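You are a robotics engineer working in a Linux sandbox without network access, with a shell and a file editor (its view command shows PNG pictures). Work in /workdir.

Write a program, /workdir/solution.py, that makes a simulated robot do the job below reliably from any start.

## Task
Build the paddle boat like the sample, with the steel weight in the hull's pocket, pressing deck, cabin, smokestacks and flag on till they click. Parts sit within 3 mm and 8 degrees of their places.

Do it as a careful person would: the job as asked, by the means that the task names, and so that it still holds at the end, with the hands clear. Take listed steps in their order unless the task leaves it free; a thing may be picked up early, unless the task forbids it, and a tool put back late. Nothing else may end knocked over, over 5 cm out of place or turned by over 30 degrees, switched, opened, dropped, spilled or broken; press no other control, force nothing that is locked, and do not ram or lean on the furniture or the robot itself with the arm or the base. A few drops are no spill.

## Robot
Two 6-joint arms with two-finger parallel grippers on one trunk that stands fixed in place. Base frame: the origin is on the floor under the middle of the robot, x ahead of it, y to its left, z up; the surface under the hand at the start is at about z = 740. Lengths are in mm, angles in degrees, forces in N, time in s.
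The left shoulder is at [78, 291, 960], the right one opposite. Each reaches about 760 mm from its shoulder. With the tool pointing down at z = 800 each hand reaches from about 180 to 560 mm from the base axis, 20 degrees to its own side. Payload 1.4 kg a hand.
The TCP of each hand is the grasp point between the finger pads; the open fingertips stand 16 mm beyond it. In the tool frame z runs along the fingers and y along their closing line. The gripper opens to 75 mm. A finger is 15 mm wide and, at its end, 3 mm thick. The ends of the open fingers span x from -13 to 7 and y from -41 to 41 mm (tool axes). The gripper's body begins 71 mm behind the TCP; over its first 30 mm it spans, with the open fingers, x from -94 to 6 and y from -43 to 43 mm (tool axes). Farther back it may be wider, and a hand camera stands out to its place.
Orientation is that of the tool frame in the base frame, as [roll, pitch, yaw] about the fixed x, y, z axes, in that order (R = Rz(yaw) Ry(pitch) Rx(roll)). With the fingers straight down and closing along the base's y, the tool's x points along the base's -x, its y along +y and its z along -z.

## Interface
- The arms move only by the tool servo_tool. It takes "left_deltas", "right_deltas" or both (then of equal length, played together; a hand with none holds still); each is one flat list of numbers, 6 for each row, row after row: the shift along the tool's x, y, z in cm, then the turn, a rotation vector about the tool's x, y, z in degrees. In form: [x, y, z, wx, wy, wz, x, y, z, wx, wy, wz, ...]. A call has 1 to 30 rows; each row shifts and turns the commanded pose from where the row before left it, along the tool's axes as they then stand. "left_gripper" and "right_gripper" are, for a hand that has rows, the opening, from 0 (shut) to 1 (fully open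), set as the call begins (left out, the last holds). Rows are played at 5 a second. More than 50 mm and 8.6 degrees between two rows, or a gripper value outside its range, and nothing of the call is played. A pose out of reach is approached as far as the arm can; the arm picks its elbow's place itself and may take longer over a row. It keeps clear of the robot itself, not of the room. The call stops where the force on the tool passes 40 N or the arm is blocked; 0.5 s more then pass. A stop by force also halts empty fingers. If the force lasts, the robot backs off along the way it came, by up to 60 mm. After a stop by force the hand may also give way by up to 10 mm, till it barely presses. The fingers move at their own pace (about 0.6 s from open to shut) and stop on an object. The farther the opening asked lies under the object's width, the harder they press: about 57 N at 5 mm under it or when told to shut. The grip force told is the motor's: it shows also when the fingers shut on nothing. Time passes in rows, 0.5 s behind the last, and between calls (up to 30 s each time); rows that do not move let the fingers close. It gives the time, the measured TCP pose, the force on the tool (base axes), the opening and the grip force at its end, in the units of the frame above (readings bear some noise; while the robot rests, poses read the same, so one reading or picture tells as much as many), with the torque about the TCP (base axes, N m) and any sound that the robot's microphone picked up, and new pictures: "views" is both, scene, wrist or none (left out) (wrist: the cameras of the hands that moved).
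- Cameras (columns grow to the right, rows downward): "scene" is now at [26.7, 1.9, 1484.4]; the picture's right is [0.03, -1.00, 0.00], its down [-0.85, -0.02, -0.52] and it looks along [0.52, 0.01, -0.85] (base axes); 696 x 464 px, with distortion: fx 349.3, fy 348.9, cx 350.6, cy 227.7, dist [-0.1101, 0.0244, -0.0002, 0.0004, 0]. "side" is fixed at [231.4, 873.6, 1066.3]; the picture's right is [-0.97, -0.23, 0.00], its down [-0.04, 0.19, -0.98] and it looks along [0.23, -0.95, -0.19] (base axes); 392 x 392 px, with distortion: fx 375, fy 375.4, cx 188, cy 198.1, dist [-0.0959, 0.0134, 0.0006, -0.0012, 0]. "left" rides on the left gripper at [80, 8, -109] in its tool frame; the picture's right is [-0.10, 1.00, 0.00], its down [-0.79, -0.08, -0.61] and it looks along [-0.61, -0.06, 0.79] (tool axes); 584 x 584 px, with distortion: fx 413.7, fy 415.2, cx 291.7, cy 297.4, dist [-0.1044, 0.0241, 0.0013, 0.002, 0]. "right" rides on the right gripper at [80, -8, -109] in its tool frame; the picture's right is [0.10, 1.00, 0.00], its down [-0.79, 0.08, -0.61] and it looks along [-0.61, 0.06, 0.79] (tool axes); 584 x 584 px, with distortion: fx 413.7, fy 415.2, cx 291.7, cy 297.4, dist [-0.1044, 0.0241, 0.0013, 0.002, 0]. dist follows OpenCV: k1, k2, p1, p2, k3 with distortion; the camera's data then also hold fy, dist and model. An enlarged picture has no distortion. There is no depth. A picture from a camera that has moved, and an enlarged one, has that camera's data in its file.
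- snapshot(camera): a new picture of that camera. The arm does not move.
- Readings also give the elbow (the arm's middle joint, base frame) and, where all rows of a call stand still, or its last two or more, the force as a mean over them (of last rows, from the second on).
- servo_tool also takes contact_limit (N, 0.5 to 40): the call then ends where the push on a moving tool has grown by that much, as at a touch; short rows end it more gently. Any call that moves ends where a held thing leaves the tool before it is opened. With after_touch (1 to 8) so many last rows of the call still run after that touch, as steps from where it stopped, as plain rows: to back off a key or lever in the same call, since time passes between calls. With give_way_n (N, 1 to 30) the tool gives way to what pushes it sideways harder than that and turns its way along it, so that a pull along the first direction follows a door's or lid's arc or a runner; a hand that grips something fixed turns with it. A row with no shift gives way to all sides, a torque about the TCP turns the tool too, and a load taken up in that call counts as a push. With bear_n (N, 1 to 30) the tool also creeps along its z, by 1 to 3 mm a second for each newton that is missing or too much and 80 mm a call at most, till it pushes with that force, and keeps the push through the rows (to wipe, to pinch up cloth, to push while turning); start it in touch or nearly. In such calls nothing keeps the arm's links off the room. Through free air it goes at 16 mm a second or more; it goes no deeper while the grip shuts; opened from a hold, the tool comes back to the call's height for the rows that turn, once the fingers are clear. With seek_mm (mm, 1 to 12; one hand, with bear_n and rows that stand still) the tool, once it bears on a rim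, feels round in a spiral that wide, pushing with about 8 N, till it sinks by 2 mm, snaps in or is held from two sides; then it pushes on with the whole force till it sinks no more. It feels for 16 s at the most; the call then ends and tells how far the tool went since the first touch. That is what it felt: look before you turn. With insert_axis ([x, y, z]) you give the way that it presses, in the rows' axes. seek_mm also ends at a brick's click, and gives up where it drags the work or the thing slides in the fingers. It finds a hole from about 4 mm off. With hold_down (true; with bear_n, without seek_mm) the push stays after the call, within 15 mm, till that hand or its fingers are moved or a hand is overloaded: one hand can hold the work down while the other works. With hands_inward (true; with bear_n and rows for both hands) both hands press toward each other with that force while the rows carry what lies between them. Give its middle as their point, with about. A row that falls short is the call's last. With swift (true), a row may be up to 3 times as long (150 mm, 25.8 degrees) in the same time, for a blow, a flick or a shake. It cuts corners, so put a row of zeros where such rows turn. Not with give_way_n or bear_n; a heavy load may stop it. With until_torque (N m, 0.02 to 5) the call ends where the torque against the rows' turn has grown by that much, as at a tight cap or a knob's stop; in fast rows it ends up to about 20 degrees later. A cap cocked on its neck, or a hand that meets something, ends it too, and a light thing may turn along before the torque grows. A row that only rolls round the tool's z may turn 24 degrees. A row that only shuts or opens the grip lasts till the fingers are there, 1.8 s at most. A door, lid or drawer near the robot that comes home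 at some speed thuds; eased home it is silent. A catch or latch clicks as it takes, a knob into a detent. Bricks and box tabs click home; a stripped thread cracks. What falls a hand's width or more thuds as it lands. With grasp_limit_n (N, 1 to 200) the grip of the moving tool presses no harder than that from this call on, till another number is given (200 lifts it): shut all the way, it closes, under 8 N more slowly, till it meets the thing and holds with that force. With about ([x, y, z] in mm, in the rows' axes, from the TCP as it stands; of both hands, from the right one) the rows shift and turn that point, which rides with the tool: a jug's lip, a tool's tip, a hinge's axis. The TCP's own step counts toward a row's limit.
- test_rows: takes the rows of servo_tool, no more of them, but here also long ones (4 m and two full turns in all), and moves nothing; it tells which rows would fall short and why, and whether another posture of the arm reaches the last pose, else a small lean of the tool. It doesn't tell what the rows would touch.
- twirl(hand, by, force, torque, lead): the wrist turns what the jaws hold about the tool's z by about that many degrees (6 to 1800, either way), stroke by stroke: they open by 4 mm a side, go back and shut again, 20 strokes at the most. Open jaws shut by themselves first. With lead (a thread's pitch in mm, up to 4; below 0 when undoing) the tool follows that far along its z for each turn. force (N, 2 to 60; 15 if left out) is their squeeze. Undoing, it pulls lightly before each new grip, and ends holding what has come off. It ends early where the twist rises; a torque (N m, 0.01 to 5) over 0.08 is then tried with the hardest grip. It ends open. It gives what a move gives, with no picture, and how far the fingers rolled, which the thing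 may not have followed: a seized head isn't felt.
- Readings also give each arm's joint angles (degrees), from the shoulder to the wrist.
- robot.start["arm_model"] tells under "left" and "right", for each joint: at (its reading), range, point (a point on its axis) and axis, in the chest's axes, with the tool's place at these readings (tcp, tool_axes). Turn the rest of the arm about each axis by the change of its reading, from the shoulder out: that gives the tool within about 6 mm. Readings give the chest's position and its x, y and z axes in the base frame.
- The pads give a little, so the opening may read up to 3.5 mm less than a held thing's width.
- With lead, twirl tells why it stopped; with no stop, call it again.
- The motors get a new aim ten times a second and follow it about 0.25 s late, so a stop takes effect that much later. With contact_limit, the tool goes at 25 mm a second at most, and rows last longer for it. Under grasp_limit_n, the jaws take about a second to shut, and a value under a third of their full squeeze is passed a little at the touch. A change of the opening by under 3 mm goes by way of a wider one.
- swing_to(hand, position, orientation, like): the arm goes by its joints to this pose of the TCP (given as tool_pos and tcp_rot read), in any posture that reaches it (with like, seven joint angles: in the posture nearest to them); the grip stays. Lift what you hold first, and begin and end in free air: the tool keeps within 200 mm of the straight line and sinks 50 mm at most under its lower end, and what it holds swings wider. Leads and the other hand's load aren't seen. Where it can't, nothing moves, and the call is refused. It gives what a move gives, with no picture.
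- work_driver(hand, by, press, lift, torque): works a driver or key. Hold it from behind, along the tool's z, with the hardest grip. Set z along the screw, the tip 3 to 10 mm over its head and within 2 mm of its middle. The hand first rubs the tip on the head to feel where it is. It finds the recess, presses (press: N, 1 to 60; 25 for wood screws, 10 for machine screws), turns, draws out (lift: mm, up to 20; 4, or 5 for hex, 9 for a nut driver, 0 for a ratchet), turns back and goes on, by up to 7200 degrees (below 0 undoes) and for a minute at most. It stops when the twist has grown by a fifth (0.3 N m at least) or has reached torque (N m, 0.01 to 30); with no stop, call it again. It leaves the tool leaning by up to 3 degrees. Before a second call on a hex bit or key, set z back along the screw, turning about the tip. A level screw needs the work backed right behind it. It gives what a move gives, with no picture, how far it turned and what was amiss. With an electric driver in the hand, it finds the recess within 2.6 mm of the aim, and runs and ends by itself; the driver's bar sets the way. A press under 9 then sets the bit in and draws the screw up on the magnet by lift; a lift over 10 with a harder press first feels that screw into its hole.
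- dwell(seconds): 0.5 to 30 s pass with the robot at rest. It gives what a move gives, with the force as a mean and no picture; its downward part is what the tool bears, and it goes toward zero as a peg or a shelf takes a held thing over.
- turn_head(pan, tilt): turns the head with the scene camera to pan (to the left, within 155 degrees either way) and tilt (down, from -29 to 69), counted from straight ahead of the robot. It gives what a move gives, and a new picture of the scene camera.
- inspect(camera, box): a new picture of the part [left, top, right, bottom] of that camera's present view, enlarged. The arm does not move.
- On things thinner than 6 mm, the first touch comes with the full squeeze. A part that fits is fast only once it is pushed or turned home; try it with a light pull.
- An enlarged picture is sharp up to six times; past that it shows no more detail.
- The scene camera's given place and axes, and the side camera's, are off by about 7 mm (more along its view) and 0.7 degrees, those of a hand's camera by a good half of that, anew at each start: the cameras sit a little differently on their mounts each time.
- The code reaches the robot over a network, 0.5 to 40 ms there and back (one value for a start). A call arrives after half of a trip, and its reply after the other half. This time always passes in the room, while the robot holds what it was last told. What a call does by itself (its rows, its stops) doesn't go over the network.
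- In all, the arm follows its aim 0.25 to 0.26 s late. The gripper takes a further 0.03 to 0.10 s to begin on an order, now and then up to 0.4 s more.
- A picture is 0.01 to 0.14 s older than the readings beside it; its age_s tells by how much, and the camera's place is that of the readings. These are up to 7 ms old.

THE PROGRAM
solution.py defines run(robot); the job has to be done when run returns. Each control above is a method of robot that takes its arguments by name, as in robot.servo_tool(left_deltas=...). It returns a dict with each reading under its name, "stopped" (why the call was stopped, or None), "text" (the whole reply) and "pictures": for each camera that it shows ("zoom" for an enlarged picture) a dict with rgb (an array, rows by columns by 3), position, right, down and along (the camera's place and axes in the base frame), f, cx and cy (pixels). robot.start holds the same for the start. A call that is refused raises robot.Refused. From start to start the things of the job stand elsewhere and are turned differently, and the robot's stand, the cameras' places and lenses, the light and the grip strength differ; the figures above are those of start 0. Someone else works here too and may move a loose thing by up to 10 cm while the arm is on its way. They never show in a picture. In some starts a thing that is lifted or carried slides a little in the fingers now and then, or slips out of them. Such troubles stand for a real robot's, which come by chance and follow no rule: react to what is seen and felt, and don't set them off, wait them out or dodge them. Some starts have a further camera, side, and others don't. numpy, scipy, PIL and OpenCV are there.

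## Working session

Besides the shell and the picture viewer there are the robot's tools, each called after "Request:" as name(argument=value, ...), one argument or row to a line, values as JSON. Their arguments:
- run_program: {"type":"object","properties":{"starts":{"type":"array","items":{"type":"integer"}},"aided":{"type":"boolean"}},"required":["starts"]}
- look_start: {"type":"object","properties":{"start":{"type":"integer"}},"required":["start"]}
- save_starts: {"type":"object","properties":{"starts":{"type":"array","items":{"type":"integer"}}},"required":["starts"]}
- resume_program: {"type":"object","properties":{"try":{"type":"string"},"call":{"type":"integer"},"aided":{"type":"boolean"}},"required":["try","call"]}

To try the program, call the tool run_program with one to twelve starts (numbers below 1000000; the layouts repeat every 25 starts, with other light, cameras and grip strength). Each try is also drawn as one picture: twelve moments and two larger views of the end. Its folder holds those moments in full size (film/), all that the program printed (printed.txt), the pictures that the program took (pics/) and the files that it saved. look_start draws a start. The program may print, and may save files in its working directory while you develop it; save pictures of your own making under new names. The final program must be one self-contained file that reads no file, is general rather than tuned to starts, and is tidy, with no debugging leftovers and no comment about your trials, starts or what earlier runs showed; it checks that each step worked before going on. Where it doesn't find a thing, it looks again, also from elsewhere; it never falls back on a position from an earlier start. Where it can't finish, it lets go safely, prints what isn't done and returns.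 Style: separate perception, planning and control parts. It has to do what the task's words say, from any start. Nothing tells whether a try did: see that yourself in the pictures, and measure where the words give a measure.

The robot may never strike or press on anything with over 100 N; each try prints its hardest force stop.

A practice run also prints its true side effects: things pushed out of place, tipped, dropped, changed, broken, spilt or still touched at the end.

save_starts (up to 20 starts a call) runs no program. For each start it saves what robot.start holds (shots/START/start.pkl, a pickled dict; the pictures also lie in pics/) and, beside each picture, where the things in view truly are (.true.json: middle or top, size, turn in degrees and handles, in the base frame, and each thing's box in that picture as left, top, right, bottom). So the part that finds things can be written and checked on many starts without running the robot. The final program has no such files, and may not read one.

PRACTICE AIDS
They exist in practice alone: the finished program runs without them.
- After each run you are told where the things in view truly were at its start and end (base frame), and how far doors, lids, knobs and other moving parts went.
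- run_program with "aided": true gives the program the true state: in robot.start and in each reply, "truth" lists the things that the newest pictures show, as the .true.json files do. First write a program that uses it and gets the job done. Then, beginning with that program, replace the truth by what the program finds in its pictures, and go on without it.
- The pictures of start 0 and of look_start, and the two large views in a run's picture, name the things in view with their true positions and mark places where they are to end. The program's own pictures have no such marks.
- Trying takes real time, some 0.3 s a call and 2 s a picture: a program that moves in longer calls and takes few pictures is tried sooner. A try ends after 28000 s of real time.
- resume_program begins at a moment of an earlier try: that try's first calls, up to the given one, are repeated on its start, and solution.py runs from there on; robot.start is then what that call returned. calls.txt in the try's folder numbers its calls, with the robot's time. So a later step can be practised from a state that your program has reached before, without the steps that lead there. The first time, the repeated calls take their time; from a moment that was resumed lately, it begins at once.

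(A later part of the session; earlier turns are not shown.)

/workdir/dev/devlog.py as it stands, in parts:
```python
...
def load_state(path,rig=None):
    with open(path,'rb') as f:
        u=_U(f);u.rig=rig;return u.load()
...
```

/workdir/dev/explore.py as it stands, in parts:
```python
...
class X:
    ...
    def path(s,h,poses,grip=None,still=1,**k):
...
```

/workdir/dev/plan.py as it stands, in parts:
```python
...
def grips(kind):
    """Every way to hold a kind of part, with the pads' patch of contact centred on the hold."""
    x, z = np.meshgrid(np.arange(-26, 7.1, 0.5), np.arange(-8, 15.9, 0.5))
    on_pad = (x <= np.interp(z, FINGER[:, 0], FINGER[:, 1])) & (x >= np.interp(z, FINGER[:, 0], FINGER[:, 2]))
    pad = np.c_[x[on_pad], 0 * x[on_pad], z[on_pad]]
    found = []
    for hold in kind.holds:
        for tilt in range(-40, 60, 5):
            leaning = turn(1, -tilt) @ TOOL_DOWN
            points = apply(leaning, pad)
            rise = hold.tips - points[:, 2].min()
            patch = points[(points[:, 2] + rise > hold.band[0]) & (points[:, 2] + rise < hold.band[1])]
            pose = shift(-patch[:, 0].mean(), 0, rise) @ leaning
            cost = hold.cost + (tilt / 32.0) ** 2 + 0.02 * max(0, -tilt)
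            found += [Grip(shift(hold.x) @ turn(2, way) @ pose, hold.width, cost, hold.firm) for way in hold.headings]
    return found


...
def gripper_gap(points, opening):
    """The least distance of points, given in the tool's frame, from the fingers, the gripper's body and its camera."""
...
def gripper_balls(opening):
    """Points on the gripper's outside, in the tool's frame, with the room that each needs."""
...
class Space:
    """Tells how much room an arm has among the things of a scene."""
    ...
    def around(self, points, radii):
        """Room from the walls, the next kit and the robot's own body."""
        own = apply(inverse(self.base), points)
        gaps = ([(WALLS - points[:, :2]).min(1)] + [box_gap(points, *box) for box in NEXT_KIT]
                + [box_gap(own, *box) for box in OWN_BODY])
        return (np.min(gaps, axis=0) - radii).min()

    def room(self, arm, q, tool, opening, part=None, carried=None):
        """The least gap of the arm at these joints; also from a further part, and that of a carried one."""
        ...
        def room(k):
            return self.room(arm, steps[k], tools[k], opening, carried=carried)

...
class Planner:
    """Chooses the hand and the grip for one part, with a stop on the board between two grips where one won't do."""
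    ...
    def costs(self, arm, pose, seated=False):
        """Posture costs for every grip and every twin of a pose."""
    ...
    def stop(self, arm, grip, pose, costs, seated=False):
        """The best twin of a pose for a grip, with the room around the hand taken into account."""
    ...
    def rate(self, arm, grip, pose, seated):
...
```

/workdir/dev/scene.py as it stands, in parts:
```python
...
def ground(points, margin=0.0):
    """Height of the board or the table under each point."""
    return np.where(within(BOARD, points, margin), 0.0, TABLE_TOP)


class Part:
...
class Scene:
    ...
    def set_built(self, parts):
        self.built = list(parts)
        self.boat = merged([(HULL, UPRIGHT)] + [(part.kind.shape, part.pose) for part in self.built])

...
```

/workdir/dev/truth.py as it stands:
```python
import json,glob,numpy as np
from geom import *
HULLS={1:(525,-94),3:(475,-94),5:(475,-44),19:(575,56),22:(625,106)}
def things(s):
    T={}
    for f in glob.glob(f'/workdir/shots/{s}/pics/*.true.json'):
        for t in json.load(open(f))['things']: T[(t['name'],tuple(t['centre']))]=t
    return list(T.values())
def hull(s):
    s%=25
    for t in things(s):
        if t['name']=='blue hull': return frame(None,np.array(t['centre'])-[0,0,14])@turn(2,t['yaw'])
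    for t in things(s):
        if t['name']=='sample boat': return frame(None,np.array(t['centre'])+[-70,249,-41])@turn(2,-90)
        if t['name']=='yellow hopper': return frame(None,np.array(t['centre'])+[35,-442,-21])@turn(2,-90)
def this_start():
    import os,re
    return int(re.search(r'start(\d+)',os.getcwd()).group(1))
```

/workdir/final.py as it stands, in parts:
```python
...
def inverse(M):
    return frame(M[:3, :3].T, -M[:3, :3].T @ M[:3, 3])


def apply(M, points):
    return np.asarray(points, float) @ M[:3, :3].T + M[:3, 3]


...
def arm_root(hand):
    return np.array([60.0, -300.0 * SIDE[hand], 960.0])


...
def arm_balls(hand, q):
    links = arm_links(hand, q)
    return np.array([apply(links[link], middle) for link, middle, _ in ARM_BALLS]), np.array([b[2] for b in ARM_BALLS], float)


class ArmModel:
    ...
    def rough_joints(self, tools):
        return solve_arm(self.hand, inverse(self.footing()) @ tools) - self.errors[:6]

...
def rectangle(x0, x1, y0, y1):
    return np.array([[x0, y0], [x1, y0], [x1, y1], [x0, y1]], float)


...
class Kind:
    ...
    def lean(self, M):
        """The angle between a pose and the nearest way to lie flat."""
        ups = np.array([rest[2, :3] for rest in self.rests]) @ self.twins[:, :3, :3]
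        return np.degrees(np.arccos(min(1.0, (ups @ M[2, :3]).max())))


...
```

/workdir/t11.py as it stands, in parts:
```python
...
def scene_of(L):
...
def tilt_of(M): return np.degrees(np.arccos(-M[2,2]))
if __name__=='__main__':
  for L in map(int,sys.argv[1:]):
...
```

```bash
cd /workdir; cat > t14.py <<'E'
from t11 import *
import t11
def upto(L,name,nth=0):
    sc,arms=scene_of(L)
    for kind,seat in BUILD_ORDER:
        ps=[p for p in sc.loose if p.kind is kind]
        if kind.name.endswith(name): return sc,arms,ps[nth],seat
        if ps: sc.loose.remove(ps[0])
        sc.set_built(sc.built+[Part(kind,seat)])
def draw(sc,part,s=1.5):
    im=np.full((int(380*s),int(920*s),3),255,np.uint8)
    f=lambda p:np.c_[(p[:,0]+410)*s,(190-p[:,1])*s].astype(int)
    for b in (BOARD,TABLE): cv2.polylines(im,[f(rectangle(*b))],True,(150,150,150))
    for u in f(Space(sc,[],part).cloud): cv2.circle(im,tuple(int(x) for x in u),0,(200,100,0))
    for u in f(apply(part.pose,part.kind.shape.skin)): cv2.circle(im,tuple(int(x) for x in u),0,(0,0,255))
    return im
if __name__=='__main__':
  ims=[]
  for a in sys.argv[1:]:
    L,name=a.split(':');sc,arms,part,seat=upto(int(L),name);P=Planner(sc,arms,part)
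    s='%s mid %s lean %.0f up %s roots %s'%(a,part.middle,part.kind.lean(part.pose),part.pose[2,:3].round(2),[apply(sc.base,arm_root(h))[:2] for h in HANDS])
    print(s)
    for arm in arms:
        for nm,pose,seated in (('pick',part.pose,False),('seat',seat,True)):
            c=P.costs(arm,pose,seated);ok=np.isfinite(c).any(1)
            st=np.array([P.stop(arm,g,pose,row,seated).cost for g,row in zip(P.grips,c)])
            rooms=[P.space.room(arm,arm.model.rough_joints(M),M,g.width) for g,row in zip(P.grips,c) for k in np.flatnonzero(np.isfinite(row))[:3] for M in [pose@part.kind.twins[k]@g.pose]][:400]
            print('   ',arm.hand,nm,'reach',ok.sum(),'of',len(ok),'free',np.isfinite(st).sum(),'best %.1f'%st.min(),'shut room max %.1f'%max(rooms,default=-99))
    ims.append(draw(sc,part,.7));cv2.putText(ims[-1],a,(5,15),0,.5,0)
  if len(ims)%2: ims.append(ims[0]*0)
  cv2.imwrite('v/a.png',np.vstack([np.hstack(ims[i:i+2]) for i in range(0,len(ims),2)]))
E
python t14.py 2:weight 16:weight 18:weight 3:deck 12:deck 18:deck 24:deck 5:flag 23:flag 19:stack 23:cabin 9:weight
```

```text
2:weight mid [-133.6  133.6    0.7] lean 22 up [0.3 0.2 0.9] roots [array([-147.8, -644.2]), array([ 276.5, -219.9])]
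    left pick reach 0 of 60 free 0 best inf shut room max -99.0
    left seat reach 6 of 60 free 2 best 2.9 shut room max 1.6
    right pick reach 12 of 60 free 0 best inf shut room max -58.2
    right seat reach 56 of 60 free 27 best 0.5 shut room max 2.3
16:weight mid [ -57. -154.   -3.] lean 0 up [0. 1. 0.] roots [array([-344., -515.]), array([ 256., -515.])]
    left pick reach 6 of 60 free 0 best inf shut room max -11.8
    left seat reach 13 of 60 free 5 best 2.4 shut room max 1.8
    right pick reach 18 of 60 free 0 best inf shut room max -3.3
    right seat reach 21 of 60 free 8 best 2.0 shut room max 2.3
18:weight mid [ -60. -156.   -3.] lean 0 up [0. 1. 0.] roots [array([-294., -415.]), array([ 306., -415.])]
    left pick reach 6 of 60 free 0 best inf shut room max -12.5
    left seat reach 40 of 60 free 24 best 0.7 shut room max 2.4
    right pick reach 16 of 60 free 0 best inf shut room max -11.8
    right seat reach 29 of 60 free 17 best 1.1 shut room max 2.3
3:deck mid [-100.  128.   10.] lean 22 up [-0.1  0.4  0.9] roots [array([-394., -415.]), array([ 206., -415.])]
    left pick reach 3 of 560 free 0 best inf shut room max -16.9
    left seat reach 13 of 560 free 13 best 1.0 shut room max 13.1
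    right pick reach 12 of 560 free 0 best inf shut room max 0.8
    right seat reach 36 of 560 free 36 best 0.1 shut room max 13.1
12:deck mid [-238.   127.     9.7] lean 24 up [-0.  -0.4  0.9] roots [array([-244., -515.]), array([ 356., -515.])]
    left pick reach 0 of 560 free 0 best inf shut room max -99.0
    left seat reach 16 of 560 free 15 best 0.6 shut room max 13.1
    right pick reach 0 of 560 free 0 best inf shut room max -99.0
    right seat reach 3 of 560 free 2 best 1.5 shut room max 13.0
18:deck mid [-146.   135.     7.5] lean 18 up [ 0.  -0.3  0.9] roots [array([-294., -415.]), array([ 306., -415.])]
    left pick reach 28 of 560 free 0 best inf shut room max -8.1
    left seat reach 26 of 560 free 26 best 0.4 shut room max 13.1
    right pick reach 0 of 560 free 0 best inf shut room max -99.0
    right seat reach 20 of 560 free 20 best 0.5 shut room max 13.1
24:deck mid [-76.  117.   11.8] lean 0 up [0. 0. 1.] roots [array([-244., -465.]), array([ 356., -465.])]
    left pick reach 30 of 560 free 0 best inf shut room max -3.9
    left seat reach 29 of 560 free 29 best 0.5 shut room max 13.1
    right pick reach 1 of 560 free 0 best inf shut room max -27.2
    right seat reach 10 of 560 free 10 best 1.1 shut room max 13.1
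5:flag mid [ 166.  -141.    11.5] lean 0 up [0. 0. 1.] roots [array([-344., -415.]), array([ 256., -415.])]
    left pick reach 53 of 480 free 0 best inf shut room max -9.4
    left seat reach 69 of 480 free 1 best 3.1 shut room max 2.7
    right pick reach 290 of 480 free 0 best inf shut room max -7.6
    right seat reach 223 of 480 free 63 best 0.2 shut room max 2.7
23:flag mid [ 243.  -151.    11.5] lean 0 up [0. 0. 1.] roots [array([-244., -415.]), array([ 356., -415.])]
    left pick reach 84 of 480 free 0 best inf shut room max -1.0
    left seat reach 176 of 480 free 24 best 0.4 shut room max 2.7
    right pick reach 290 of 480 free 0 best inf shut room max 0.6
    right seat reach 149 of 480 free 50 best 0.3 shut room max 2.7
19:stack mid [ 258.  -149.    -2.7] lean 0 up [-1.  0.  0.] roots [array([-244., -515.]), array([ 356., -515.])]
    left pick reach 0 of 40 free 0 best inf shut room max -99.0
    left seat reach 22 of 40 free 22 best 0.3 shut room max 11.4
    right pick reach 18 of 40 free 0 best inf shut room max -8.4
    right seat reach 8 of 40 free 8 best 0.7 shut room max 10.8
23:cabin mid [-255.   134.    12.6] lean 18 up [0.3 0.1 0.9] roots [array([-244., -415.]), array([ 356., -415.])]
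    left pick reach 56 of 520 free 0 best inf shut room max -0.6
    left seat reach 32 of 520 free 32 best 0.4 shut room max 6.3
    right pick reach 0 of 520 free 0 best inf shut room max -99.0
    right seat reach 14 of 520 free 14 best 0.9 shut room max 6.3
9:weight mid [ 21.  119.    5.5] lean 0 up [0. 0. 1.] roots [array([-294., -415.]), array([ 306., -415.])]
    left pick reach 5 of 60 free 0 best inf shut room max -2.8
    left seat reach 40 of 60 free 21 best 0.7 shut room max 2.4
    right pick reach 12 of 60 free 3 best 1.4 shut room max 2.0
    right seat reach 29 of 60 free 16 best 1.1 shut room max 2.3
```

View /workdir/v/a.png

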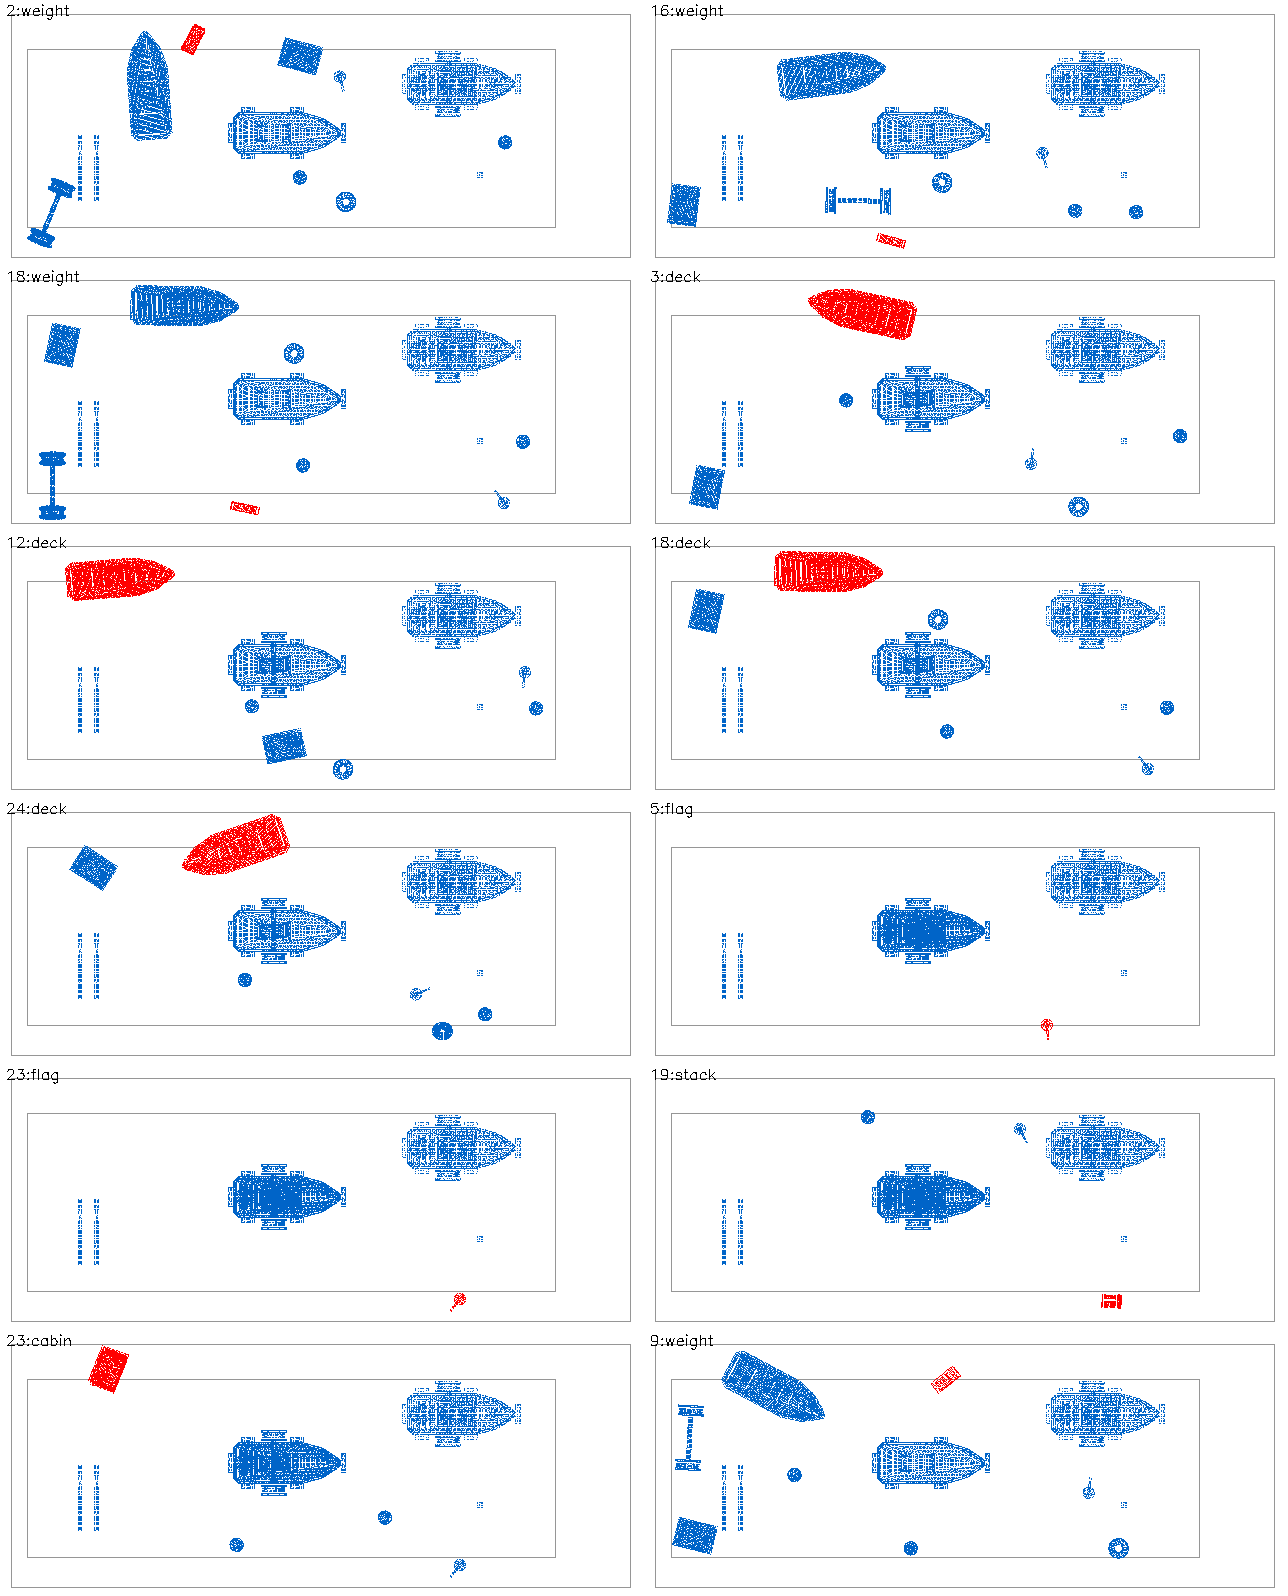

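```bash
cd /workdir; grep -h "found flag" runs/018_start55/log.txt | head -3; head -c 1500 all_truth.txt; echo; sed -n 1,30p t8.py | cut -c1-220; ls shots | tr '\n' ' '
```

```text
 10     8   found flag 0.89 [ 169.5 -135.6   11.5] lean 0 up 1.0
== 0 ['scene', 'right', 'left', 'side'] [298.8, 147.6, 970.8] [315.8, -110.8, 970.7] [0.1, -0.0, 960.1] [1.5, 58.5]
    blue hull [475.0, 56.0, 766.0] [154.0, 58.0, 28.0] -90.0 0
    boat work board [468.0, 50.0, 750.0] [756.0, 255.0, 20.0] -90.0 0
    green flag [392.0, -266.0, 775.0] [30.0, 16.0, 47.0] 78.0 0
    orange life ring [375.0, 105.0, 757.0] [28.0, 28.0, 10.0] -118.0 0
    paddle wheel axle [408.0, 253.0, 770.0] [36.0, 92.0, 36.0] 130.0 167
    red pennant [370.0, 495.0, 782.0] [30.0, 16.0, 61.0] -90.0 0
    red smokestack [342.0, -89.0, 765.0] [19.0, 19.0, 27.0] 144.0 0
    red smokestack [466.0, -278.0, 765.0] [19.0, 19.0, 27.0] -60.0 0
    sample boat [545.0, -193.0, 793.0] [154.0, 92.0, 82.0] -90.0 0
    steel weight [358.0, 34.0, 757.0] [40.0, 18.0, 11.0] -34.0 0
    white deck [591.0, 246.0, 764.0] [154.0, 58.0, 24.0] -102.0 0
    yellow cabin [465.0, 232.0, 768.0] [56.0, 40.0, 32.0] -85.0 0
    yellow hopper [440.0, 498.0, 773.0] [54.0, 54.0, 40.0] -90.0 0
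== 1 ['scene', 'right', 'left', 'side'] [289.9, 417.3, 968.8] [318.4, -232.6, 970.4] [0.1, 0.1, 959.9] [-17.5, 66.9]
    boat work board [518.0, -100.0, 750.0] [756.0, 255.0, 20.0] -90.0 0
    green flag [365.0, -217.0, 763.0] [30.0, 16.0, 47.0] -41.0 0
    green sieve [482.0, 443.0, 760.0] [54.0, 54.0, 17.0] -90.0 0
    orange life ring [459.0, -395.0, 757.0] [28.0, 28.0, 10.0] 172.0 0
    paddle wheel axle [674.0, -35.0, 758.0] [36.0, 92.0, 36.0] -7.0 170
    purple pail [422.0, 482.0, 766.0] [32.0, 30.
exec(open('/workdir/dev/tools0.py').read())
from see import *
import truth,glob,time,re
TR={}
for l in open('all_truth.txt'):
    if l.startswith('=='): L=int(l.split()[1]);TR[L]=[]
    else:
        m=re.match(r'\s*(.*?) (\[.*?\]) (\[.*?\]) (\S+) (\S+)',l);TR[L].append((m[1],np.array(eval(m[2])),float(m[4]),float(m[5])))
import os;DBG=os.environ.get('DBG','');ims=[]
for f in sys.argv[1:]:
    s=int(f.split('start')[1]);t0=time.time()
    log=pickle.load(open(f+'/log.pkl','rb'));snap=[r for n,k,r in log if n=='turn_head'][0]['pictures']['scene']
    p=Picture(snap,white=whiteness(snap['rgb']));H=Finder(p,[],BOARD_HEIGHT).find(EMPTY_HULL)
    Z=zooms(f+'/log.pkl');d=mosaic([z['pic'] for z in Z]);T=truth.hull(s)
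    pic,base,sup=place_head(d,inverse(H[0].pose),HULL);print(s,'hull %.2f %.2f'%(H[0].score,sup),untwist(base@T),'%.1fs'%(time.time()-t0))
    sc=Scene(base);F=Finder(pic,sc.bodies()+[sc.robot_body({h:read_q(Z[0]['r'],h) for h in HANDS})]);out=[]
    for kind,n in((CABIN,1),(AXLE,1),(STACK,2),(RING,1),(FLAG,1),(DECK,1),(WEIGHT,1)):
        t0=time.time()
        if kind.name in DBG:
            for g in (F.colour_guesses(kind) if kind.spot else F.edge_guesses(kind)):
                q=F.fit(kind,g);print('      ',apply(T,q.middle),'%.0f %.0f  %.2f'%(heading(g),np.degrees(np.arccos(q.pose[2,2])),q.score),F.overlap(kind,[g,q.pose]) if kind.spot else '')
        fs=F.find(kind,n);sc.loose+=fs
        for part in fs:
            c=apply(T,part.middle);t=min([t for t in TR[s%25] if kind.name in t[0]],key=lambda t:np.linalg.norm(t[1]-c))
            out.append('%s %.2f e%s y%.0f t%.0f/%.0f %.1fs'%(kind.name[-5:],part.score,(c-t[1]).round(0).astype(int),wrap(heading(T@part.pose)-t[2],360/kind.folds if kind.folds else 1),np.degrees(np.arccos(part.pose[2,2]
        if len(fs)<n: out.append('MISS '+kind.name)
    print('   ',' | '.join(out))
    B=sc.bodies();im=draw(pic,[Edges(pic,b,B) for b in B if len(b.shape.points)]);im[outlines(pic,F.known[2:4])]//=2;im[outlines(pic,F.known[2:4]),2]+=60;ims.append(im)
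cv2.imwrite('v/a.png',ims[-1])
0 1 10 11 12 13 14 15 16 17 18 19 2 20 21 22 23 24 3 4 5 6 7 8 9 
```

```bash
cd /workdir; grep -A16 "^== 5 " all_truth.txt | grep -e flag -e board -e hull -e sample; python - <<'E'
import sys;sys.path.insert(0,'dev')
from eyes import *
import truth
print(truth.hull(5))
d=load_state('runs/018_start55/'+sorted(f for f in os.listdir('runs/018_start55') if f[0]=='c' and f.endswith('pkl'))[0])
for p in d['eyes']['scene'].loose:
    if p.kind is FLAG: print(p.pose.round(2))
im=cv2.imread('runs/018_start55/o010_survey.jpg');print(im.shape)
cv2.imwrite('v/a.png',cv2.resize(im,None,fx=1300/im.shape[1],fy=1300/im.shape[1],interpolation=cv2.INTER_AREA))
E
```

```text
    green flag [334.0, -210.0, 775.0] [30.0, 16.0, 47.0] -174.0 0
    sample mill [543.0, 439.0, 878.0] [141.0, 72.0, 251.0] -90.0 0
[[  0.   1.   0. 475.]
 [ -1.   0.   0. -44.]
 [  0.   0.   1. 752.]
 [  0.   0.   0.   1.]]
[[   0.1    1.     0.   168.7]
 [  -1.     0.1    0.  -129. ]
 [   0.    -0.     1.   -12.1]
 [   0.     0.     0.     1. ]]
(646, 1576, 3)
```

View /workdir/v/a.png

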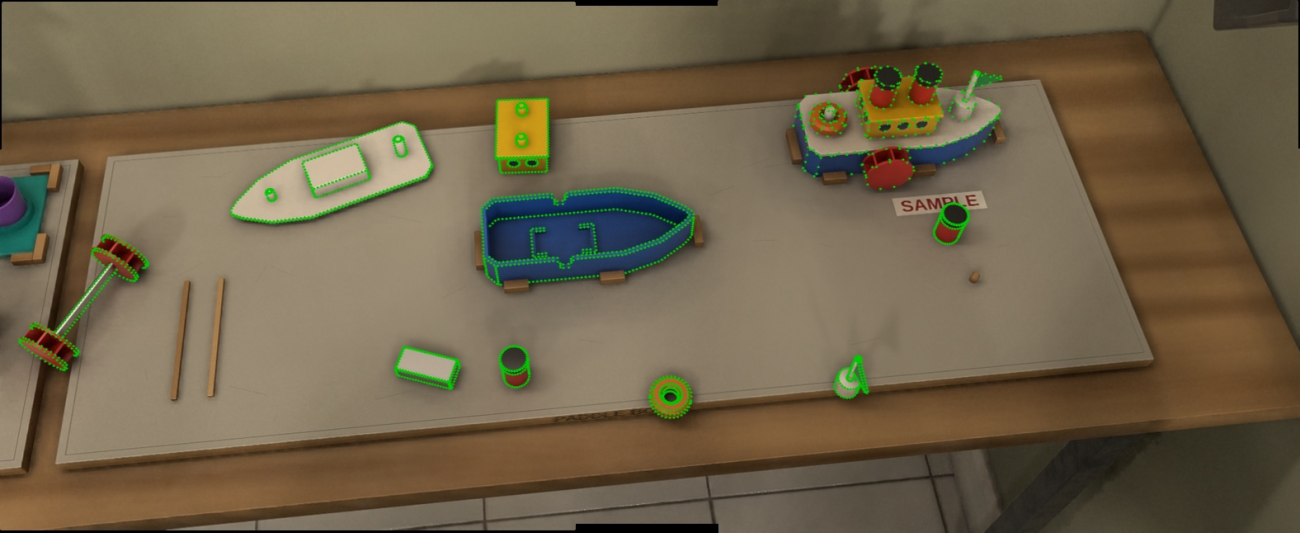

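```bash
cd /workdir; sed -i 's/for tilt in range(-40, 60, 5):/for tilt in range(-40, 80, 5):/' dev/plan.py; cat > t15.py <<'E'
from t14 import *
def comps(sp,arm,q,tool,opening):
    points,radii=gripper_balls(round(opening));near=apply(inverse(tool),sp.cloud)
    near=near[(np.abs(near[:,1])<80)&(near[:,2]<35)]
    P=apply(tool,points);g=P[:,2]-radii-ground(P,2+radii)
    balls,sizes=(a[2:] for a in arm_balls(arm.hand,q));B=apply(sp.base,balls)
    return dict(cloud=gripper_gap(near,opening),gfing=g[:-55].min(),gbody=g[-55:].min(),wallg=sp.around(P,radii)-2,walla=sp.around(B,sizes),low=(B[:,2]-sizes).min()-40)
for a in sys.argv[1:]:
    L,name=a.split(':');sc,arms,part,seat=upto(int(L),name);P=Planner(sc,arms,part);rows=[]
    for arm in arms:
        c=P.costs(arm,part.pose)
        for g,row in zip(P.grips,c):
            for k in np.flatnonzero(np.isfinite(row))[:4]:
                M=part.pose@part.kind.twins[k]@g.pose;q=arm.model.rough_joints(M);d=comps(P.space,arm,q,M,g.width+8)
                rows.append((min(d.values()),arm.hand[0],g.width,tilt_of(g.pose),tilt_of(M),q,d,P.rate(arm,g,part.pose@part.kind.twins[k],False).cost))
    print(a)
    for r in sorted(rows,key=lambda r:-r[0])[:4]: print('  %.1f %s w%d rel %.0f world %.0f'%r[:5],r[5].round(0),' '.join('%s %.0f'%x for x in r[6].items()),'%.1f'%r[7])
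E
python t15.py 2:weight 3:deck 12:deck 18:deck 24:deck 23:flag 23:cabin 9:weight 15:cabin 1:cabin
```

```text
2:weight
  -45.4 r w40 rel 65 world 57 [ -5.  51. 103. -26.  61.   2.] cloud -1 gfing -0 gbody -22 wallg -45 walla -31 low 27 inf
  -46.0 r w40 rel 65 world 57 [ -5.  51. 103. -25.  60.   2.] cloud -0 gfing 3 gbody -18 wallg -46 walla -32 low 31 inf
  -49.9 r w40 rel 60 world 53 [ -5.  51.  97. -15.  61.  -0.] cloud -4 gfing -0 gbody -8 wallg -50 walla -45 low 34 inf
  -50.7 r w40 rel 60 world 53 [ -5.  51.  97. -14.  61.  -0.] cloud -5 gfing 4 gbody -5 wallg -51 walla -46 low 37 inf
3:deck
  3.8 r w8 rel 60 world 38 [ 28.  59.  67.  18. 105.  21.] cloud 4 gfing 10 gbody 38 wallg 10 walla 20 low 66 0.0
  1.4 l w8 rel 60 world 39 [ 35.  73.  40.  29. 100.  21.] cloud 10 gfing 11 gbody 37 wallg 1 walla 24 low 66 1.6
  1.4 r w8 rel 60 world 39 [ 31.  67.  51.  34. 118.  34.] cloud 10 gfing 11 gbody 37 wallg 1 walla 14 low 66 1.6
  0.8 r w8 rel 55 world 33 [ 27.  63.  57.  29. 103.  22.] cloud 17 gfing 10 gbody 52 wallg 1 walla 2 low 70 inf
12:deck
  11.4 l w8 rel 70 world 46 [-8. 68. 55. 12. 75. -9.] cloud 17 gfing 11 gbody 12 wallg 12 walla 35 low 54 0.0
  10.8 l w8 rel 70 world 46 [-4. 66. 59.  8. 92. -1.] cloud 11 gfing 11 gbody 12 wallg 16 walla 37 low 54 0.0
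  10.4 l w44 rel 70 world 46 [ 1. 67. 58.  9. 96.  3.] cloud 24 gfing 12 gbody 10 wallg 13 walla 34 low 52 0.2
  6.6 l w8 rel 65 world 41 [-4. 71. 47. 21. 92. -1.] cloud 24 gfing 12 gbody 26 wallg 7 walla 18 low 60 0.0
18:deck
  6.6 l w44 rel 65 world 47 [ 17.  51.  91.  -9. 101.  11.] cloud 49 gfing 14 gbody 7 wallg 11 walla 32 low 50 0.2
  6.3 l w8 rel 65 world 47 [ 11.  50.  95. -11.  97.   7.] cloud 41 gfing 14 gbody 6 wallg 9 walla 29 low 50 0.0
  1.5 l w44 rel 60 world 42 [ 17.  53.  85.   1. 100.  12.] cloud 53 gfing 15 gbody 21 wallg 1 walla 14 low 56 1.6
  -1.1 l w8 rel 60 world 42 [10. 51. 89. -1. 96.  7.] cloud 49 gfing 14 gbody 20 wallg -1 walla 10 low 55 inf
24:deck
  -3.9 l w8 rel 40 world 40 [ 24.  76.  35.  33. 107.  22.] cloud 1 gfing 21 gbody 32 wallg -4 walla 8 low 64 inf
  -5.2 l w44 rel 40 world 40 [ 21.  68.  51.  28. 115.  33.] cloud -5 gfing 8 gbody 31 wallg 3 walla 17 low 63 inf
  -6.1 l w8 rel 45 world 45 [22. 67. 57. 12. 98.  8.] cloud -6 gfing 21 gbody 18 wallg 0 walla 27 low 59 inf
  -6.4 l w44 rel 35 world 35 [ 21.  73.  38.  41. 111.  34.] cloud 8 gfing 8 gbody 45 wallg -6 walla -0 low 67 inf
23:flag
  -0.7 r w16 rel 10 world 10 [ 21.  25. 130.  16.  93.  15.] cloud 62 gfing -1 gbody 72 wallg 31 walla 116 low 52 inf
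  -1.0 r w16 rel 25 world 25 [ 24.  17. 146.  -7.  98.  17.] cloud 97 gfing -1 gbody 63 wallg 9 walla 89 low 54 inf
  -1.3 l w16 rel 50 world 50 [ 71.  60.  74.  16. 132.  50.] cloud 97 gfing -1 gbody -1 wallg 39 walla 12 low 35 inf
  -1.3 l w16 rel 50 world 50 [ 72.  71.  50.  45. 138.  71.] cloud 97 gfing -1 gbody -1 wallg 39 walla 4 low 35 inf
23:cabin
  19.5 l w8 rel 65 world 47 [ -4.  43. 102. -11.  82.  -5.] cloud 26 gfing 28 gbody 29 wallg 20 walla 42 low 72 0.6
  17.0 l w8 rel 65 world 47 [  1.  43. 102. -11.  99.   4.] cloud 35 gfing 28 gbody 29 wallg 17 walla 41 low 72 0.7
  14.4 l w8 rel 70 world 52 [  1.  43. 107. -21.  99.   4.] cloud 24 gfing 27 gbody 14 wallg 27 walla 60 low 66 0.8
  11.9 l w8 rel 70 world 52 [ -4.  43. 107. -21.  81.  -5.] cloud 12 gfing 29 gbody 15 wallg 29 walla 61 low 66 0.7
9:weight
  2.0 r w40 rel 50 world 50 [26. 56. 83. -8. 80. -9.] cloud 14 gfing 6 gbody 2 wallg 10 walla 44 low 50 0.7
  1.4 r w40 rel 45 world 45 [26. 58. 76.  2. 81. -9.] cloud 16 gfing 6 gbody 16 wallg 1 walla 28 low 56 2.0
  1.3 r w40 rel 45 world 45 [26. 58. 76.  2. 81. -9.] cloud 15 gfing 2 gbody 12 wallg 1 walla 28 low 52 2.2
  -1.7 r w40 rel 50 world 50 [26. 57. 83. -9. 80. -9.] cloud 12 gfing 2 gbody -2 wallg 9 walla 43 low 46 inf
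15:cabin
  21.4 r w8 rel 50 world 50 [17. 77. 35. 17. 90. -0.] cloud 38 gfing 25 gbody 21 wallg 55 walla 38 low 69 0.7
  7.5 r w8 rel 55 world 55 [ 20.  74.  46.   7. 104.  10.] cloud 35 gfing 25 gbody 7 wallg 54 walla 42 low 63 0.6
  7.5 r w8 rel 55 world 55 [17. 72. 50.  3. 90. -0.] cloud 37 gfing 25 gbody 7 wallg 55 walla 47 low 63 0.7
  7.5 r w8 rel 55 world 55 [ 14.  74.  46.   7.  75. -11.] cloud 38 gfing 25 gbody 7 wallg 57 walla 45 low 63 0.7
1:cabin
  7.1 l w8 rel 50 world 50 [ 15.  59.  75.  -1. 109.  17.] cloud 11 gfing 25 gbody 9 wallg 7 walla 37 low 57 0.7
  6.4 l w8 rel 50 world 50 [12. 57. 79. -6. 95.  4.] cloud 6 gfing 25 gbody 9 wallg 11 walla 40 low 57 0.7
  6.0 l w8 rel 50 world 50 [15. 60. 74. -3. 98.  6.] cloud 7 gfing 25 gbody 9 wallg 6 walla 36 low 57 0.7
  1.9 l w8 rel 50 world 50 [ 18.  62.  68.   3. 111.  19.] cloud 30 gfing 25 gbody 9 wallg 2 walla 32 low 57 0.8
```

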